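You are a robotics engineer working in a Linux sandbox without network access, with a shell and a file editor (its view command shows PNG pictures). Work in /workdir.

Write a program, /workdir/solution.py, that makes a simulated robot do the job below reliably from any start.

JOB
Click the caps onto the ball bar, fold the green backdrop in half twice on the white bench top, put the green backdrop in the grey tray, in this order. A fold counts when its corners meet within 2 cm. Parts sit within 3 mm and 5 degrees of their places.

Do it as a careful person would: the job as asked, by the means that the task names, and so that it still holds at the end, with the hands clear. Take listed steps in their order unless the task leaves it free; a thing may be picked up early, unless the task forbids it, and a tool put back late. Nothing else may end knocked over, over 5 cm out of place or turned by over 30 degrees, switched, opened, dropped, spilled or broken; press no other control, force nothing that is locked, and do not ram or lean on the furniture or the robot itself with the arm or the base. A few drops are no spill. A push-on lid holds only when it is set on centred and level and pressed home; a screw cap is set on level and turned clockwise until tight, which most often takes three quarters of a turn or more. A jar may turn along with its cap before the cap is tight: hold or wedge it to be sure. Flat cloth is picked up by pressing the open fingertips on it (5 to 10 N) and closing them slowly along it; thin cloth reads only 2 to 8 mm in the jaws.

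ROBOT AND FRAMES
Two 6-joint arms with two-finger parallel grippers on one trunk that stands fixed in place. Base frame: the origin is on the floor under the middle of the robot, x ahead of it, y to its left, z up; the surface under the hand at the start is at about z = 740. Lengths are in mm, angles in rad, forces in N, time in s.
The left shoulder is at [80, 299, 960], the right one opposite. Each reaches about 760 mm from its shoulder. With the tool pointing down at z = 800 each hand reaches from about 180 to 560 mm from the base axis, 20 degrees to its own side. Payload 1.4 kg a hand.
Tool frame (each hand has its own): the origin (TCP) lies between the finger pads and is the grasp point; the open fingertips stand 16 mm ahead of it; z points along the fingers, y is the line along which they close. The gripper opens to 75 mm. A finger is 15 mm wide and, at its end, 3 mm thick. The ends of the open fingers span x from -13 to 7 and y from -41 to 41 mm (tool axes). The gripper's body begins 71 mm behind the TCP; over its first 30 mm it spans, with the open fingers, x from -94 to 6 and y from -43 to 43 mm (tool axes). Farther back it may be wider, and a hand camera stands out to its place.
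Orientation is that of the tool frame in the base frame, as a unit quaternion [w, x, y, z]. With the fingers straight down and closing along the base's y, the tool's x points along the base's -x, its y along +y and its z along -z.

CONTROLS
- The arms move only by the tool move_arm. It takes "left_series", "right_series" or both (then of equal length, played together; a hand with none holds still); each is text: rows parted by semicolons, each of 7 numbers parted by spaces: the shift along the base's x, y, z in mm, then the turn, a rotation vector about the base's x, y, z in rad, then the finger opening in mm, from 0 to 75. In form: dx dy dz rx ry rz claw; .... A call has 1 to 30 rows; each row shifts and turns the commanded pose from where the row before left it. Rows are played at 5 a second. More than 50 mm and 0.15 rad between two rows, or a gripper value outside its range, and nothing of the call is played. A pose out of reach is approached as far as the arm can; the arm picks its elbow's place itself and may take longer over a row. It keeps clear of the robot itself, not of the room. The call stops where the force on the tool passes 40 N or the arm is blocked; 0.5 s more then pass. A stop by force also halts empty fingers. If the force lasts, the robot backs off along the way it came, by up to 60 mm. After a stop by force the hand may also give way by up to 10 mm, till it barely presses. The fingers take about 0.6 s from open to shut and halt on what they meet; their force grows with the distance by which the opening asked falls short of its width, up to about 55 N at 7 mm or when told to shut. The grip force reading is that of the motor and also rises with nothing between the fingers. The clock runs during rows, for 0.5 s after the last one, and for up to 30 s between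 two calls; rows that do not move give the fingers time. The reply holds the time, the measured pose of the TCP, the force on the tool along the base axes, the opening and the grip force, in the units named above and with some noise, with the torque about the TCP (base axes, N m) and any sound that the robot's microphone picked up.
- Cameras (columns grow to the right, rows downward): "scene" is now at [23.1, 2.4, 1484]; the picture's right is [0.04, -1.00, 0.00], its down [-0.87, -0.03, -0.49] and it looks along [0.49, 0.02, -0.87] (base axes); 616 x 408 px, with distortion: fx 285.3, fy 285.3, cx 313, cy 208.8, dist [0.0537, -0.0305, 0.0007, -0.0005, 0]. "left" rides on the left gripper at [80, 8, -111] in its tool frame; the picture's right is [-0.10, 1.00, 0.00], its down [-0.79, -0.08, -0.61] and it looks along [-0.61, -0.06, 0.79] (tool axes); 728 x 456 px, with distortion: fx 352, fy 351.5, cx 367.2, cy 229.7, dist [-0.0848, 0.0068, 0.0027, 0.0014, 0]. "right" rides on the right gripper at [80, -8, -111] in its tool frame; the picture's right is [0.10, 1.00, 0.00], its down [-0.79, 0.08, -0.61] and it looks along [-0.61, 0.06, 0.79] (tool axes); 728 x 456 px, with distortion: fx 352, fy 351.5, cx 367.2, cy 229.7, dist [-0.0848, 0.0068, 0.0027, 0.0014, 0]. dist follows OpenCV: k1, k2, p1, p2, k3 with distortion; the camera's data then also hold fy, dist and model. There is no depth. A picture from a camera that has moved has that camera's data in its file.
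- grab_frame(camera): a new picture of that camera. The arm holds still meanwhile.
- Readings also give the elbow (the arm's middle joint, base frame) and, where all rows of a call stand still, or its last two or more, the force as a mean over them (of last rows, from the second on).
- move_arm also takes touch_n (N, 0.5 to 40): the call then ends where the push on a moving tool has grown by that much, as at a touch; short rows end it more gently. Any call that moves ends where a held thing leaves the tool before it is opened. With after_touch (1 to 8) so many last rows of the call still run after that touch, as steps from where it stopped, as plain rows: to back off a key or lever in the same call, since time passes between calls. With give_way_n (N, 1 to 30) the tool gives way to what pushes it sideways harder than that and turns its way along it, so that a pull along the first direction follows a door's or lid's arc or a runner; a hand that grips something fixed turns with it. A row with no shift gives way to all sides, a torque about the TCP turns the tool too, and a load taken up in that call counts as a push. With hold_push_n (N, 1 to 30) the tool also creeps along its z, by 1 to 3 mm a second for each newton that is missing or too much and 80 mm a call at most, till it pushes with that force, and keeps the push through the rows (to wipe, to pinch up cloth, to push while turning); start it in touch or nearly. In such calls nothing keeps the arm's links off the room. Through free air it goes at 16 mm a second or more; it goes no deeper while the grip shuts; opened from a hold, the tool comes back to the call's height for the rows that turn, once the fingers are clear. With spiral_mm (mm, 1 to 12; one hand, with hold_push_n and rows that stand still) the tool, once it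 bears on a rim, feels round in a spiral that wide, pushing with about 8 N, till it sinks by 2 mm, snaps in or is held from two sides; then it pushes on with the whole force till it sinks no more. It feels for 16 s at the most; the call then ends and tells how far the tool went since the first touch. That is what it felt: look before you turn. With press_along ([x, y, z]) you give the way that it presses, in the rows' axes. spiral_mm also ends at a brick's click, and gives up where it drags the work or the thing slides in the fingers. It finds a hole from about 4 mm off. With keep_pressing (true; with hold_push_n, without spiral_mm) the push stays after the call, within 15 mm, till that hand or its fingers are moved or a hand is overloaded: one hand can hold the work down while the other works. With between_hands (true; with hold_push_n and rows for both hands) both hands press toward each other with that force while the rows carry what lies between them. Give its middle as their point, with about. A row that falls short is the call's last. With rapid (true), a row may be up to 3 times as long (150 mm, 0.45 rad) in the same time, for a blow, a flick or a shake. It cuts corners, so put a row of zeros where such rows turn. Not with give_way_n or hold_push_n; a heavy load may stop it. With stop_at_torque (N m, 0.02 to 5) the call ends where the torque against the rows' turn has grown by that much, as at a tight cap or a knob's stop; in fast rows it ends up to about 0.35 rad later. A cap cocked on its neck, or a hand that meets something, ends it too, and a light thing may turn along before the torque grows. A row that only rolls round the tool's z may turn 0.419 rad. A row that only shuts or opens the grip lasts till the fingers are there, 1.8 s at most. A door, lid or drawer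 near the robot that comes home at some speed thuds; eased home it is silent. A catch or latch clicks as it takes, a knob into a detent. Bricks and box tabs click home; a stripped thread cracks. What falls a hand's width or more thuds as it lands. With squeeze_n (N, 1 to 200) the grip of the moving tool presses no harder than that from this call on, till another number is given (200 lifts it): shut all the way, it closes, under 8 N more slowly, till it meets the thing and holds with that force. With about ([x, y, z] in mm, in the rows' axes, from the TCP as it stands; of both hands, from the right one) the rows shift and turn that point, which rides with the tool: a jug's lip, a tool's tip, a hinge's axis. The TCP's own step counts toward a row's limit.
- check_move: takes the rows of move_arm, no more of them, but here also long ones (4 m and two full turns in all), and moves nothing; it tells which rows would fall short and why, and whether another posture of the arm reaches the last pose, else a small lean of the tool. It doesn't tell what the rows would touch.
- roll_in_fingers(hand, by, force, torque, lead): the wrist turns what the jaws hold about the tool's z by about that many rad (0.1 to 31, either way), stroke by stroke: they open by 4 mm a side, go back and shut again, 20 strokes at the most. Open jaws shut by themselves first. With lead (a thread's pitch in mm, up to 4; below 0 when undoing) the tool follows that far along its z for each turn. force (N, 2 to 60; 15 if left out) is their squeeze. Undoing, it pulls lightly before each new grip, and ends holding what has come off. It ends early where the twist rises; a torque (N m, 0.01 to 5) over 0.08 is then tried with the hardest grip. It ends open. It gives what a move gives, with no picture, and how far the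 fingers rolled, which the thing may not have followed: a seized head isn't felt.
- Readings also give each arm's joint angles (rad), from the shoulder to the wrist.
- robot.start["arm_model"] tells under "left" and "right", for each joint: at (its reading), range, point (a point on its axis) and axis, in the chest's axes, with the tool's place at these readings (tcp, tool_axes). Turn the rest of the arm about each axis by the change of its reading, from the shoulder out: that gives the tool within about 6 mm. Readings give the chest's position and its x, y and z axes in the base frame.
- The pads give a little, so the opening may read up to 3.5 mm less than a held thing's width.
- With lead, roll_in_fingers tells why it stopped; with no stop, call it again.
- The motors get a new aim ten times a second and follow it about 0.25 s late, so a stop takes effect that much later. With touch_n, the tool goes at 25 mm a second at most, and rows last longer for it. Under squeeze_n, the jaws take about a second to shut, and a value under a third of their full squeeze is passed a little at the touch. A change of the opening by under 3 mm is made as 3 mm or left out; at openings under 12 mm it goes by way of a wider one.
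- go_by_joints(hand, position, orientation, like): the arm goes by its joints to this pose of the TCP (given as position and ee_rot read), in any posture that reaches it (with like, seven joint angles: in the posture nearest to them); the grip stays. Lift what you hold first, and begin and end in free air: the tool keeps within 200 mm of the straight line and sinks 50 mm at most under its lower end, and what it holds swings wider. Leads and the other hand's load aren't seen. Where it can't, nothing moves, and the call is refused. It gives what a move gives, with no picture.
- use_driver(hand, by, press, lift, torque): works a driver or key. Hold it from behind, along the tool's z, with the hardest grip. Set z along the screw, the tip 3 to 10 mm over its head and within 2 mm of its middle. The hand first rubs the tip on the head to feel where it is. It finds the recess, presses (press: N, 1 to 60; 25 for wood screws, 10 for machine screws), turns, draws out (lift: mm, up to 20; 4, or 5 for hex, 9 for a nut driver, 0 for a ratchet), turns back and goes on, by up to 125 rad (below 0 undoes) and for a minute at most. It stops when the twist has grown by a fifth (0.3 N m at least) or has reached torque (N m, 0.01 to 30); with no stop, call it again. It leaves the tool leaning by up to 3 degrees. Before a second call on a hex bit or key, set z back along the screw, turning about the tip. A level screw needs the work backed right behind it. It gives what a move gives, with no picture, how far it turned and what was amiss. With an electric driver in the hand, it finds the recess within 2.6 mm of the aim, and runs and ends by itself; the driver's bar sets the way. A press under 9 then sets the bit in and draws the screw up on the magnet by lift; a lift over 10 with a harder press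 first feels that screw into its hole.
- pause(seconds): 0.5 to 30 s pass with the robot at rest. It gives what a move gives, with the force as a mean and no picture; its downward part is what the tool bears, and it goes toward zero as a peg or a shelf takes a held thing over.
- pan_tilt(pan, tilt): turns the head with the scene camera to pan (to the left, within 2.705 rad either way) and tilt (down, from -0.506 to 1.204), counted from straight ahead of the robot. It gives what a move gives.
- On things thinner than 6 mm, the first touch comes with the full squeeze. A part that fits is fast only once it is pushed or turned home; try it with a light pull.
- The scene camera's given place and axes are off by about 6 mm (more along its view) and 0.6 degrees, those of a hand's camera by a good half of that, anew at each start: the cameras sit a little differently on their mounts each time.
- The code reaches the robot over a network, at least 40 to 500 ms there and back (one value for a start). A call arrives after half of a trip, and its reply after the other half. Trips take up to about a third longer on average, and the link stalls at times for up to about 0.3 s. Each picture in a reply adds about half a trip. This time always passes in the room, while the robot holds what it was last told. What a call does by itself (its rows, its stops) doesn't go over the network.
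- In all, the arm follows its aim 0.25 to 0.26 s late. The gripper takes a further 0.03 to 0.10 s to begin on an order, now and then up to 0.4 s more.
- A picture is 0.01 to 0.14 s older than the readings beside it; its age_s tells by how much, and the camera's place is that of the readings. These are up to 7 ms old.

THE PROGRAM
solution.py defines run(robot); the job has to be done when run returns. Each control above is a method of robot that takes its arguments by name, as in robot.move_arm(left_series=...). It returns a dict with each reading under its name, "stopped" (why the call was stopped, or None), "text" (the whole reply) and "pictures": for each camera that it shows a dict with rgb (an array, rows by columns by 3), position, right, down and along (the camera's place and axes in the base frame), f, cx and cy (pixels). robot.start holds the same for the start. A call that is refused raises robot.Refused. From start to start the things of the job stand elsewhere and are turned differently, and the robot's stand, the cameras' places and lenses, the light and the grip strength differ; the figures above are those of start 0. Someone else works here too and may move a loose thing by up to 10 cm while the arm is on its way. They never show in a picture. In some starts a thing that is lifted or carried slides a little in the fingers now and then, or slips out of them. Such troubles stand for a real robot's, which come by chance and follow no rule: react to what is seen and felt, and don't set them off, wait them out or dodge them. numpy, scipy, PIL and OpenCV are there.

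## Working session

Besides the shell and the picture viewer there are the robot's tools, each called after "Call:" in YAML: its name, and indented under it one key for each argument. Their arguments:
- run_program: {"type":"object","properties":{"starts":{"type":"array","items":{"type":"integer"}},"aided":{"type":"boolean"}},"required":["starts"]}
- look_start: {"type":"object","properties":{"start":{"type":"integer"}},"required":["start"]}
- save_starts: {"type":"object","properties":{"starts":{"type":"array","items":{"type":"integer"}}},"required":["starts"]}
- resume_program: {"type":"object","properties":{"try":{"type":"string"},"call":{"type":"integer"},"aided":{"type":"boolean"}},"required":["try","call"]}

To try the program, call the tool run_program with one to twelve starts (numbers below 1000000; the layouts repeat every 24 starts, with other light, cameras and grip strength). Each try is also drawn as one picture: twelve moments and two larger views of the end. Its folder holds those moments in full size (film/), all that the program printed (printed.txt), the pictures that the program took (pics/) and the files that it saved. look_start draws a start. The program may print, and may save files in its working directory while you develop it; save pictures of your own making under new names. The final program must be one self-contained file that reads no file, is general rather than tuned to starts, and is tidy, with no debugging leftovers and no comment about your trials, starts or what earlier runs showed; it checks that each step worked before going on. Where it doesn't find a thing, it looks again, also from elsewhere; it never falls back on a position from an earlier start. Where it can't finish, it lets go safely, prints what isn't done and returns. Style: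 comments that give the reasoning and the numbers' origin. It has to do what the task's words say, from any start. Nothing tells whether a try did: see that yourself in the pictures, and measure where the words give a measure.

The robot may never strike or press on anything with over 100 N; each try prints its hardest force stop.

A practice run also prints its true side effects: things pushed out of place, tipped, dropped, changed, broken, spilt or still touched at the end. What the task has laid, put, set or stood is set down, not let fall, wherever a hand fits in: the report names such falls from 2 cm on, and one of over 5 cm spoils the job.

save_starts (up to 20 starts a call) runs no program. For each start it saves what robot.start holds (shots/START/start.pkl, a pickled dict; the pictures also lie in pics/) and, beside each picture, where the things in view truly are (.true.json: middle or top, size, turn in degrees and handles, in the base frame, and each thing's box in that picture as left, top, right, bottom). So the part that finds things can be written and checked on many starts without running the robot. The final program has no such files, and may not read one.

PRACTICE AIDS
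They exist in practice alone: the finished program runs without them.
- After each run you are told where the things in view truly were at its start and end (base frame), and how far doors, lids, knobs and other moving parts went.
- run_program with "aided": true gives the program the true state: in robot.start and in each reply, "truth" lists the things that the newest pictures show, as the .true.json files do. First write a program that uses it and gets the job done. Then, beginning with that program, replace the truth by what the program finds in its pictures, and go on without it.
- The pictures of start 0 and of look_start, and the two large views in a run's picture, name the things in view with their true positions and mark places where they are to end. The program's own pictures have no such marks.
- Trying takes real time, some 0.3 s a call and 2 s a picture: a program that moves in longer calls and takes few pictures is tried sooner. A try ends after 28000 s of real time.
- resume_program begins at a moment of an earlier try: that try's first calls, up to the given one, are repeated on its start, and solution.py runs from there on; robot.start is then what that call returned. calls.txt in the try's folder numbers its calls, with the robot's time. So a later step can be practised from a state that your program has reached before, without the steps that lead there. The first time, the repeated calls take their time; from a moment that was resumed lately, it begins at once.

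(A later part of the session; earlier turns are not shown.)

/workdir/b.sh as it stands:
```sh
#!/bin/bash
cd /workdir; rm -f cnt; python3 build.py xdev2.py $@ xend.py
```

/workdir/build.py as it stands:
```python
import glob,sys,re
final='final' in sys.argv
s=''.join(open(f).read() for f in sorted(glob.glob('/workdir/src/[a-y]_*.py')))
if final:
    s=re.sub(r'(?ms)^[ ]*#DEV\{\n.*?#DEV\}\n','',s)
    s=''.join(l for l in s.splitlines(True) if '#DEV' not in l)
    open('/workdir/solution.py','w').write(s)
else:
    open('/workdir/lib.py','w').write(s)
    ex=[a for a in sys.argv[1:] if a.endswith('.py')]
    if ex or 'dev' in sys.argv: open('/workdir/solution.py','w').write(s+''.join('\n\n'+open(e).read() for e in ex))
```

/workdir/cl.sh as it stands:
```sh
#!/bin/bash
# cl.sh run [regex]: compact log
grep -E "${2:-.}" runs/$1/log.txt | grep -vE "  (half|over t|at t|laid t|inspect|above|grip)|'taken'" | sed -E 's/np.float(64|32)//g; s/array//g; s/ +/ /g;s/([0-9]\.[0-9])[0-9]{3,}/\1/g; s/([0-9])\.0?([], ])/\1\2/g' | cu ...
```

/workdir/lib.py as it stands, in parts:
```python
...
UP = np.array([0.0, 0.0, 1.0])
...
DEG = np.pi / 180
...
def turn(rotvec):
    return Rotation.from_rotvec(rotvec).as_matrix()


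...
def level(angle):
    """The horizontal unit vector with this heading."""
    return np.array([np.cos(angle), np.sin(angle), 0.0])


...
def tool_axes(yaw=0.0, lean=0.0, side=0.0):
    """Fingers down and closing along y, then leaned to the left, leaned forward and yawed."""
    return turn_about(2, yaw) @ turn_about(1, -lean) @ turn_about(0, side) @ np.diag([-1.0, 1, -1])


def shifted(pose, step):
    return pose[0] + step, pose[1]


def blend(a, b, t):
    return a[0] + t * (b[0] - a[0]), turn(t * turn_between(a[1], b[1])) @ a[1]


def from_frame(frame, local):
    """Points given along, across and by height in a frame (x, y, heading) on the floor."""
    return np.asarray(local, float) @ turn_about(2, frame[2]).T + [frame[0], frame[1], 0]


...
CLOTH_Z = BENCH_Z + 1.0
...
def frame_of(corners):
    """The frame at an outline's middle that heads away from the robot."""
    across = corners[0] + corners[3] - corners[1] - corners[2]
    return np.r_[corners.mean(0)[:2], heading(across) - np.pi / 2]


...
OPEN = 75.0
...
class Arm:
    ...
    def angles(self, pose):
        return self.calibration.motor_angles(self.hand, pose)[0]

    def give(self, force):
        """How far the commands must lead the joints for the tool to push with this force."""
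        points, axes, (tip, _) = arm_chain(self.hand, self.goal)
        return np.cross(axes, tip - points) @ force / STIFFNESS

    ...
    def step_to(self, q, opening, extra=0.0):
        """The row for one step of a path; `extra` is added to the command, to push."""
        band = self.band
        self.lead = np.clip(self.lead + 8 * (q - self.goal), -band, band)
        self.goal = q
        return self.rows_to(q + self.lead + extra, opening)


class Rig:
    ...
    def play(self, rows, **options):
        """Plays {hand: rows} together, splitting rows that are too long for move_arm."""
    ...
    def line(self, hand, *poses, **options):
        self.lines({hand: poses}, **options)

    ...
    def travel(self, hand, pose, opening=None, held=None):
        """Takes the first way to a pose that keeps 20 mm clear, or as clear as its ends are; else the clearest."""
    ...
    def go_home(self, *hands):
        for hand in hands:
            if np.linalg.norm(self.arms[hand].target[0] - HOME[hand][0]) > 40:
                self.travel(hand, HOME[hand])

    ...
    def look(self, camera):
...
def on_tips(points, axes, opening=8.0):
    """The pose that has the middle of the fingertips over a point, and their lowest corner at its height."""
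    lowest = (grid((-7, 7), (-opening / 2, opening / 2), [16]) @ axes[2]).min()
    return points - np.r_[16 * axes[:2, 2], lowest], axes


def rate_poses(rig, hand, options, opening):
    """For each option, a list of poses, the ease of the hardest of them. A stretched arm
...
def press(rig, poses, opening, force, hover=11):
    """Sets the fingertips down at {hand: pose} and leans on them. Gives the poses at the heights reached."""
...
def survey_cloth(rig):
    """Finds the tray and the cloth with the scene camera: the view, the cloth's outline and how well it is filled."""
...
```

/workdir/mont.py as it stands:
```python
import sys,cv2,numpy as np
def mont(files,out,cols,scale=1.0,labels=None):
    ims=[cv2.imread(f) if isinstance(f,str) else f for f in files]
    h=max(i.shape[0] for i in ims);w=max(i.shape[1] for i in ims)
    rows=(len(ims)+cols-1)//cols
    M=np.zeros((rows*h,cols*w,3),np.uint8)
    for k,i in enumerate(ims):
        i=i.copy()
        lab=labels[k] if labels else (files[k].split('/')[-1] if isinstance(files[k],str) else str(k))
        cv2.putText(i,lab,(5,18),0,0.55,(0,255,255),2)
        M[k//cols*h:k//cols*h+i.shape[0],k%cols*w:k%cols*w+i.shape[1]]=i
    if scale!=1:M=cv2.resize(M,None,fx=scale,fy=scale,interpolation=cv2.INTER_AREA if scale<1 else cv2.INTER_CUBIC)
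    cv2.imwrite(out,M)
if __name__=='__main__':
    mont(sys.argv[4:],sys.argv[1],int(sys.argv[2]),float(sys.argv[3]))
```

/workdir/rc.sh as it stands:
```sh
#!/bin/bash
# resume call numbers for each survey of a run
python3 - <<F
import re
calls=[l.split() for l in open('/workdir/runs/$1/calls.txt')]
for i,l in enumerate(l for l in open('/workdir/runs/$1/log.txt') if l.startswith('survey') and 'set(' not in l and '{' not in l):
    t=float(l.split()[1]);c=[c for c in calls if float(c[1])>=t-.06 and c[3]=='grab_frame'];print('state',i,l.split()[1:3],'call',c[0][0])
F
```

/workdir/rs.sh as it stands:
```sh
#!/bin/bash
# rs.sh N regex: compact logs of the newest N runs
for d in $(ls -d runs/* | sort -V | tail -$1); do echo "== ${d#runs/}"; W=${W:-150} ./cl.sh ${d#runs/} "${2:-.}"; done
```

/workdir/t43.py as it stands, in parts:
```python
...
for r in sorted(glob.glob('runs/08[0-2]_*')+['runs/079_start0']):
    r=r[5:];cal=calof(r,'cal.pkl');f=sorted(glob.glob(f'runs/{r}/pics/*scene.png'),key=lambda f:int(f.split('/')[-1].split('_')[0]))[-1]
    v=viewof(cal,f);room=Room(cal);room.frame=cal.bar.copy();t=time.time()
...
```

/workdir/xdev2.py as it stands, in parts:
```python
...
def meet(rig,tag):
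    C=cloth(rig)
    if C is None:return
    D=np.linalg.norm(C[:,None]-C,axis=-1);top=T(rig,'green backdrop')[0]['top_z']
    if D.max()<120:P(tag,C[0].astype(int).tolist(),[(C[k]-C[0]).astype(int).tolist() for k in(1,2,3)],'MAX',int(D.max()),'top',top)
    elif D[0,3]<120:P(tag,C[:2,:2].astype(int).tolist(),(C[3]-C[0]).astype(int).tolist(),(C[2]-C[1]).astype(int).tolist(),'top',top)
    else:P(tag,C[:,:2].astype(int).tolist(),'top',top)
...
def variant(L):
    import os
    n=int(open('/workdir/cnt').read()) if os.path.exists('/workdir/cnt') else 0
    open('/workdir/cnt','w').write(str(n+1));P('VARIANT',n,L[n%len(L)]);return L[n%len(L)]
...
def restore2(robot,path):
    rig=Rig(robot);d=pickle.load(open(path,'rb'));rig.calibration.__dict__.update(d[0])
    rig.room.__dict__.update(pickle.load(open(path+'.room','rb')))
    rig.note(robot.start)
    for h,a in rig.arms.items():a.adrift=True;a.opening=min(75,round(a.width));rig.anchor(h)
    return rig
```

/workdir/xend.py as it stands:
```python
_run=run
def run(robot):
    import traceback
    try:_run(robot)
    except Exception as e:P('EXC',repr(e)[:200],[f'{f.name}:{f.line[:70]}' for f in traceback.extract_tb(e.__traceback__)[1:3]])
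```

View /workdir/v/a.png

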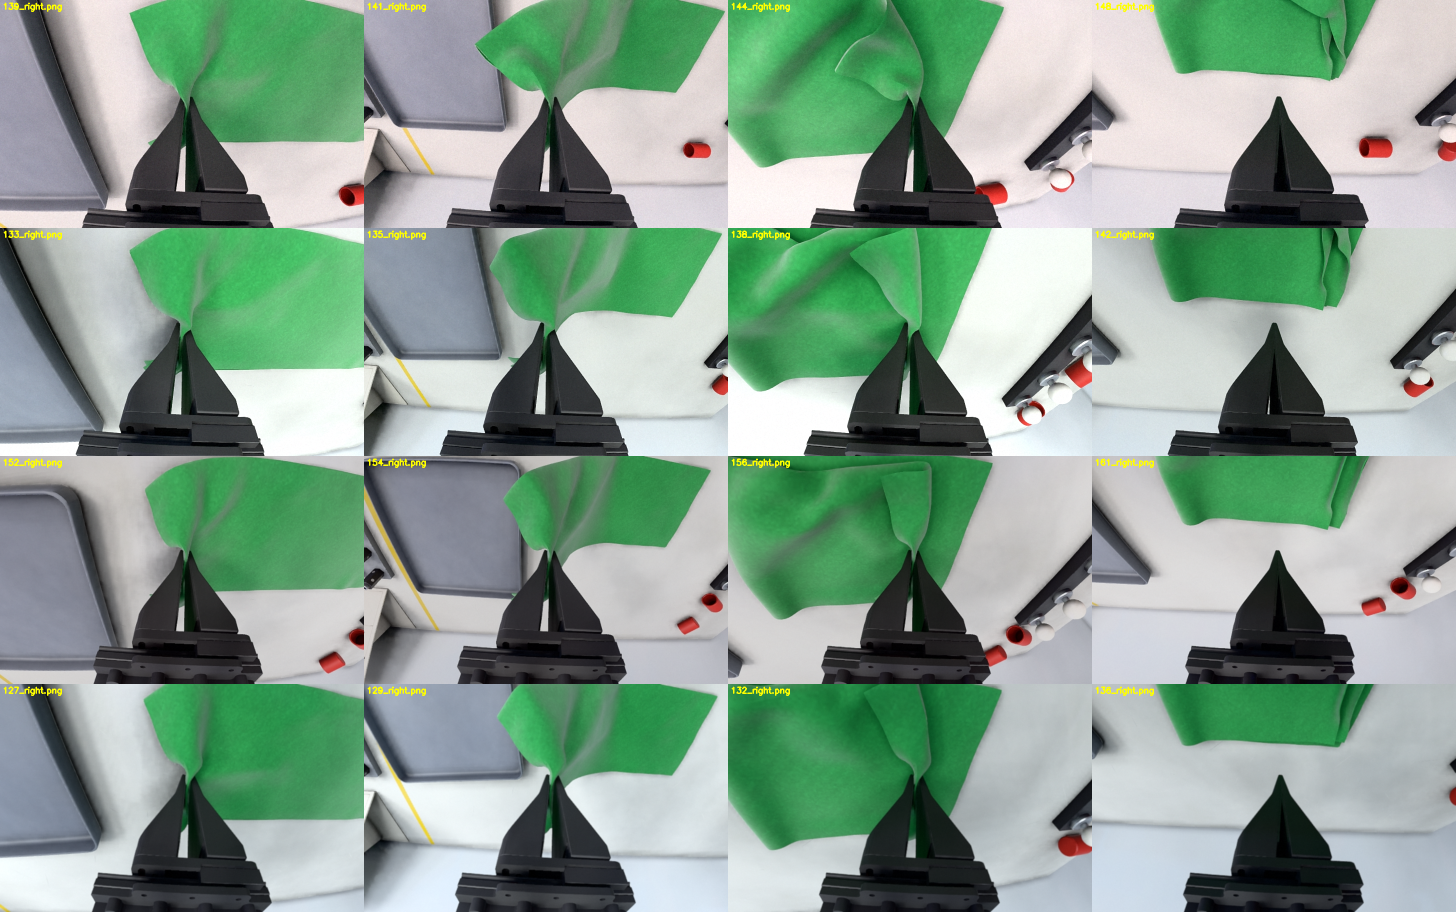

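```bash
cd /workdir && ./rc.sh 155_start3; ls runs/155_start3/*.pkl; cat > x81.py <<'E'
def stroke(rig,spot,way,F=5,ride=3):
    h='right';arm=rig.arms[h];left=level(way)
    def poses(lean):
        axes=turn(ride*DEG*np.cross(left,UP))@tool_axes(way-np.pi/2,lean)
        pin=on_tips(spot,axes)
        return [shifted(pin,axes[:,1]*w/2) for w in (4,OPEN)]
    leans=np.arange(0,42,3)*DEG;lean=leans[(rate_poses(rig,h,[poses(l) for l in leans],OPEN)-leans).argmax()]
    shut,spread=poses(lean);rig.travel(h,shifted(shut,40*UP),0)
    sink=press(rig,{h:shut},0,F,hover=14)[h][0]-shut[0];push=arm.give(-F*UP);rig.look(h)
    rig.play({h:[arm.step_to(arm.angles(shifted(blend(shut,spread,(w-4)/(OPEN-4)),sink)),w,push) for w in (*np.arange(12,OPEN,5),OPEN-1)]})
    rig.look(h);rig.line(h,shifted(arm.target,35*UP));meet(rig,f'stroke L{lean/DEG:.0f}')
def run(robot):
    path,strokes=variant(VAR)
    rig=restore2(robot,'/workdir/runs/'+path);h='right'
    view,corners,fill=survey_cloth(rig);meet(rig,'start')
    for x,y,a in strokes:
        fr=np.r_[corners[0][:2],frame_of(corners)[2]]
        stroke(rig,from_frame(fr,[x,-y,CLOTH_Z+5]),fr[2]+(90+a)*DEG)
        rig.go_home(h);view,corners,fill=survey_cloth(rig)
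E
cat > xv.py <<'E'
S=[(95,105,45),(55,65,45)]
VAR=[('155_start1/state2.pkl',S),('155_start8/state2.pkl',S)]
E
./b.sh xv.py x81.py; cat > gc.py <<'E'
import cv2,glob,sys,numpy as np
# gc.py N K: last K scene crops of the newest N runs (or run prefix)
a=sys.argv[1];K=int(sys.argv[2]);ims=[]
ds=sorted(glob.glob('runs/*'),key=lambda d:(int(d[5:].split('_')[0]),int(d.split('start')[1])))
ds=[d for d in ds if d[5:].startswith(a+'_')] if len(a)>2 else ds[-int(a):]
for d in ds:
    fs=sorted(glob.glob(d+'/pics/*scene.png'),key=lambda f:int(f.split('/')[-1].split('_')[0]));row=[]
    for f in ([fs[0]]*K+fs)[-K:]:
        im=cv2.imread(f);b,g,r=cv2.split(im.astype(int));m=(g-np.maximum(r,b)>30).astype(np.uint8)
        n,l,st,c=cv2.connectedComponentsWithStats(m);k=1+st[1:,4].argmax();x,y=c[k].astype(int)
        row.append(cv2.resize(cv2.getRectSubPix(im,(80,64),(int(x),int(y))),None,fx=2.5,fy=2.5,interpolation=cv2.INTER_CUBIC))
    col=np.vstack(row);cv2.putText(col,d.split('start')[1],(2,14),0,.5,(0,0,255),1);ims.append(col)
rows=[ims[i:i+7] for i in range(0,len(ims),7)]
cv2.imwrite('v/a.png',np.vstack([np.hstack(r+[ims[0]*0]*(len(rows[0])-len(r))) for r in rows]))
E
```

```text
state 0 ['53.5', '0'] call 29
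state 1 ['173.2', '1'] call 95
state 2 ['222.8', '2'] call 125
state 3 ['254.8', '2'] call 143
runs/155_start3/state0.pkl
runs/155_start3/state1.pkl
runs/155_start3/state2.pkl
runs/155_start3/state3.pkl
```

Call:
resume_program:
  try: "155_start1"
  call: 128
  aided: true

```text
start 1: the program ran to its end; ended at 298 s after 31 calls; force stops 0; side effects: none; picture: runs/179_start1/film.png
truly, at the start (base frame, mm): sphere cap middle [388.0, 440.0, 759.0], turned -104.0 degrees; sphere cap middle [473.0, 442.0, 759.0], turned -176.0 degrees; sphere cap middle [641.0, 232.0, 759.0], turned 90.0 degrees; sphere cap middle [644.0, 425.0, 759.0], turned -149.0 degrees; green backdrop middle [479.0, 13.0, 741.0], its own corners [[302.0, 180.0, 741.0], [352.0, -196.0, 741.0], [657.0, -154.0, 741.0], [604.0, 221.0, 742.0]], 99% lying open; white bench top top [548.0, -295.0, 740.0], turned -90.0 degrees; tray top [464.0, -370.0, 744.0], turned -88.0 degrees; ball bar middle [433.0, 290.0, 771.0], turned -90.0 degrees; grey tray middle [464.0, -370.0, 752.0], turned -88.0 degrees
truly, at the end (base frame, mm): sphere cap middle [388.0, 440.0, 759.0], turned -104.0 degrees; sphere cap middle [473.0, 442.0, 759.0], turned -176.0 degrees; sphere cap middle [641.0, 232.0, 759.0], turned 90.0 degrees; sphere cap middle [644.0, 425.0, 759.0], turned -149.0 degrees; green backdrop middle [429.0, -35.0, 744.0], its own corners [[515.0, 50.0, 741.0], [503.0, 41.0, 749.0], [508.0, 50.0, 747.0], [515.0, 46.0, 743.0]], 26% lying open; white bench top top [548.0, -295.0, 740.0], turned -90.0 degrees; tray top [464.0, -370.0, 744.0], turned -88.0 degrees; ball bar middle [433.0, 290.0, 771.0], turned -90.0 degrees; grey tray middle [464.0, -370.0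, 752.0], turned -88.0 degrees
```

Call:
resume_program:
  try: "155_start8"
  call: 126
  aided: true

```text
start 8: the program ran to its end; ended at 302 s after 29 calls; force stops 0; side effects: none; picture: runs/180_start8/film.png
truly, at the start (base frame, mm): sphere cap middle [396.0, 356.0, 759.0], turned -61.0 degrees; sphere cap middle [517.0, 349.0, 759.0], turned 155.0 degrees; sphere cap middle [564.0, 278.0, 759.0], turned 156.0 degrees; sphere cap middle [723.0, 272.0, 759.0], turned 1.0 degrees; green backdrop middle [544.0, -51.0, 741.0], its own corners [[375.0, 124.0, 741.0], [408.0, -254.0, 741.0], [714.0, -226.0, 741.0], [679.0, 150.0, 742.0]], 99% lying open; white bench top top [648.0, -395.0, 740.0], turned -90.0 degrees; tray top [537.0, -461.0, 744.0], turned -85.0 degrees; ball bar middle [533.0, 190.0, 771.0], turned -90.0 degrees
truly, at the end (base frame, mm): sphere cap middle [396.0, 356.0, 759.0], turned -61.0 degrees; sphere cap middle [517.0, 349.0, 759.0], turned 155.0 degrees; sphere cap middle [564.0, 278.0, 759.0], turned 156.0 degrees; sphere cap middle [723.0, 272.0, 759.0], turned 1.0 degrees; green backdrop middle [483.0, -119.0, 745.0], its own corners [[568.0, -38.0, 741.0], [565.0, -48.0, 751.0], [565.0, -29.0, 746.0], [568.0, -41.0, 744.0]], 26% lying open; white bench top top [648.0, -395.0, 740.0], turned -90.0 degrees; tray top [537.0, -461.0, 744.0], turned -85.0 degrees; ball bar middle [533.0, 190.0, 771.0], turned -90.0 degrees; red reject bin middle [110.0, 561.0, 1010.0], turned 0.0 degrees
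```

```bash
cd /workdir && ./rs.sh 2 "start|EXC|stroke|REPLY"; python3 gc.py 2 3; cp v/a.png v/b.png; python3 mont.py v/a.png 4 0.45 $(for d in $(ls -d runs/* | sort -V | tail -2); do ls $d/pics/*right.png | sort -t/ -k4 -n | tail -4; done); python3 -c "
import cv2,numpy as np
a,b=cv2.imread('v/a.png'),cv2.imread('v/b.png');b=cv2.resize(b,None,fx=a.shape[0]/b.shape[0],fy=a.shape[0]/b.shape[0]);cv2.imwrite('v/a.png',np.hstack([a,b[:a.shape[0]]]))"
```

```text
== 179_start1
VARIANT 0 ('155_start1/state2.pkl', [(95, 105, 45), (55, 65, 45)])
start [502, 74, 741] [[-11, -11, 9], [-7, 0, 4], [-1, -4, 2]] MAX 17 top 768.0
stroke L0 [509, 62, 741] [[-14, -8, 9], [-8, 0, 6], [-1, -4, 2]] MAX 18 top 779.0
stroke L3 [515, 50, 741] [[-12, -9, 8], [-7, 0, 6], [0, -4, 2]] MAX 17 top 757.0
== 180_start8
VARIANT 1 ('155_start8/state2.pkl', [(95, 105, 45), (55, 65, 45)])
start [550, -13, 741] [[-3, -10, 10], [-2, 8, 3], [0, -3, 2]] MAX 19 top 770.0
stroke L0 [560, -25, 741] [[-3, -10, 10], [-3, 8, 6], [-1, -3, 3]] MAX 18 top 776.0
stroke L0 [568, -38, 741] [[-3, -10, 10], [-3, 9, 5], [0, -3, 3]] MAX 19 top 767.0
```

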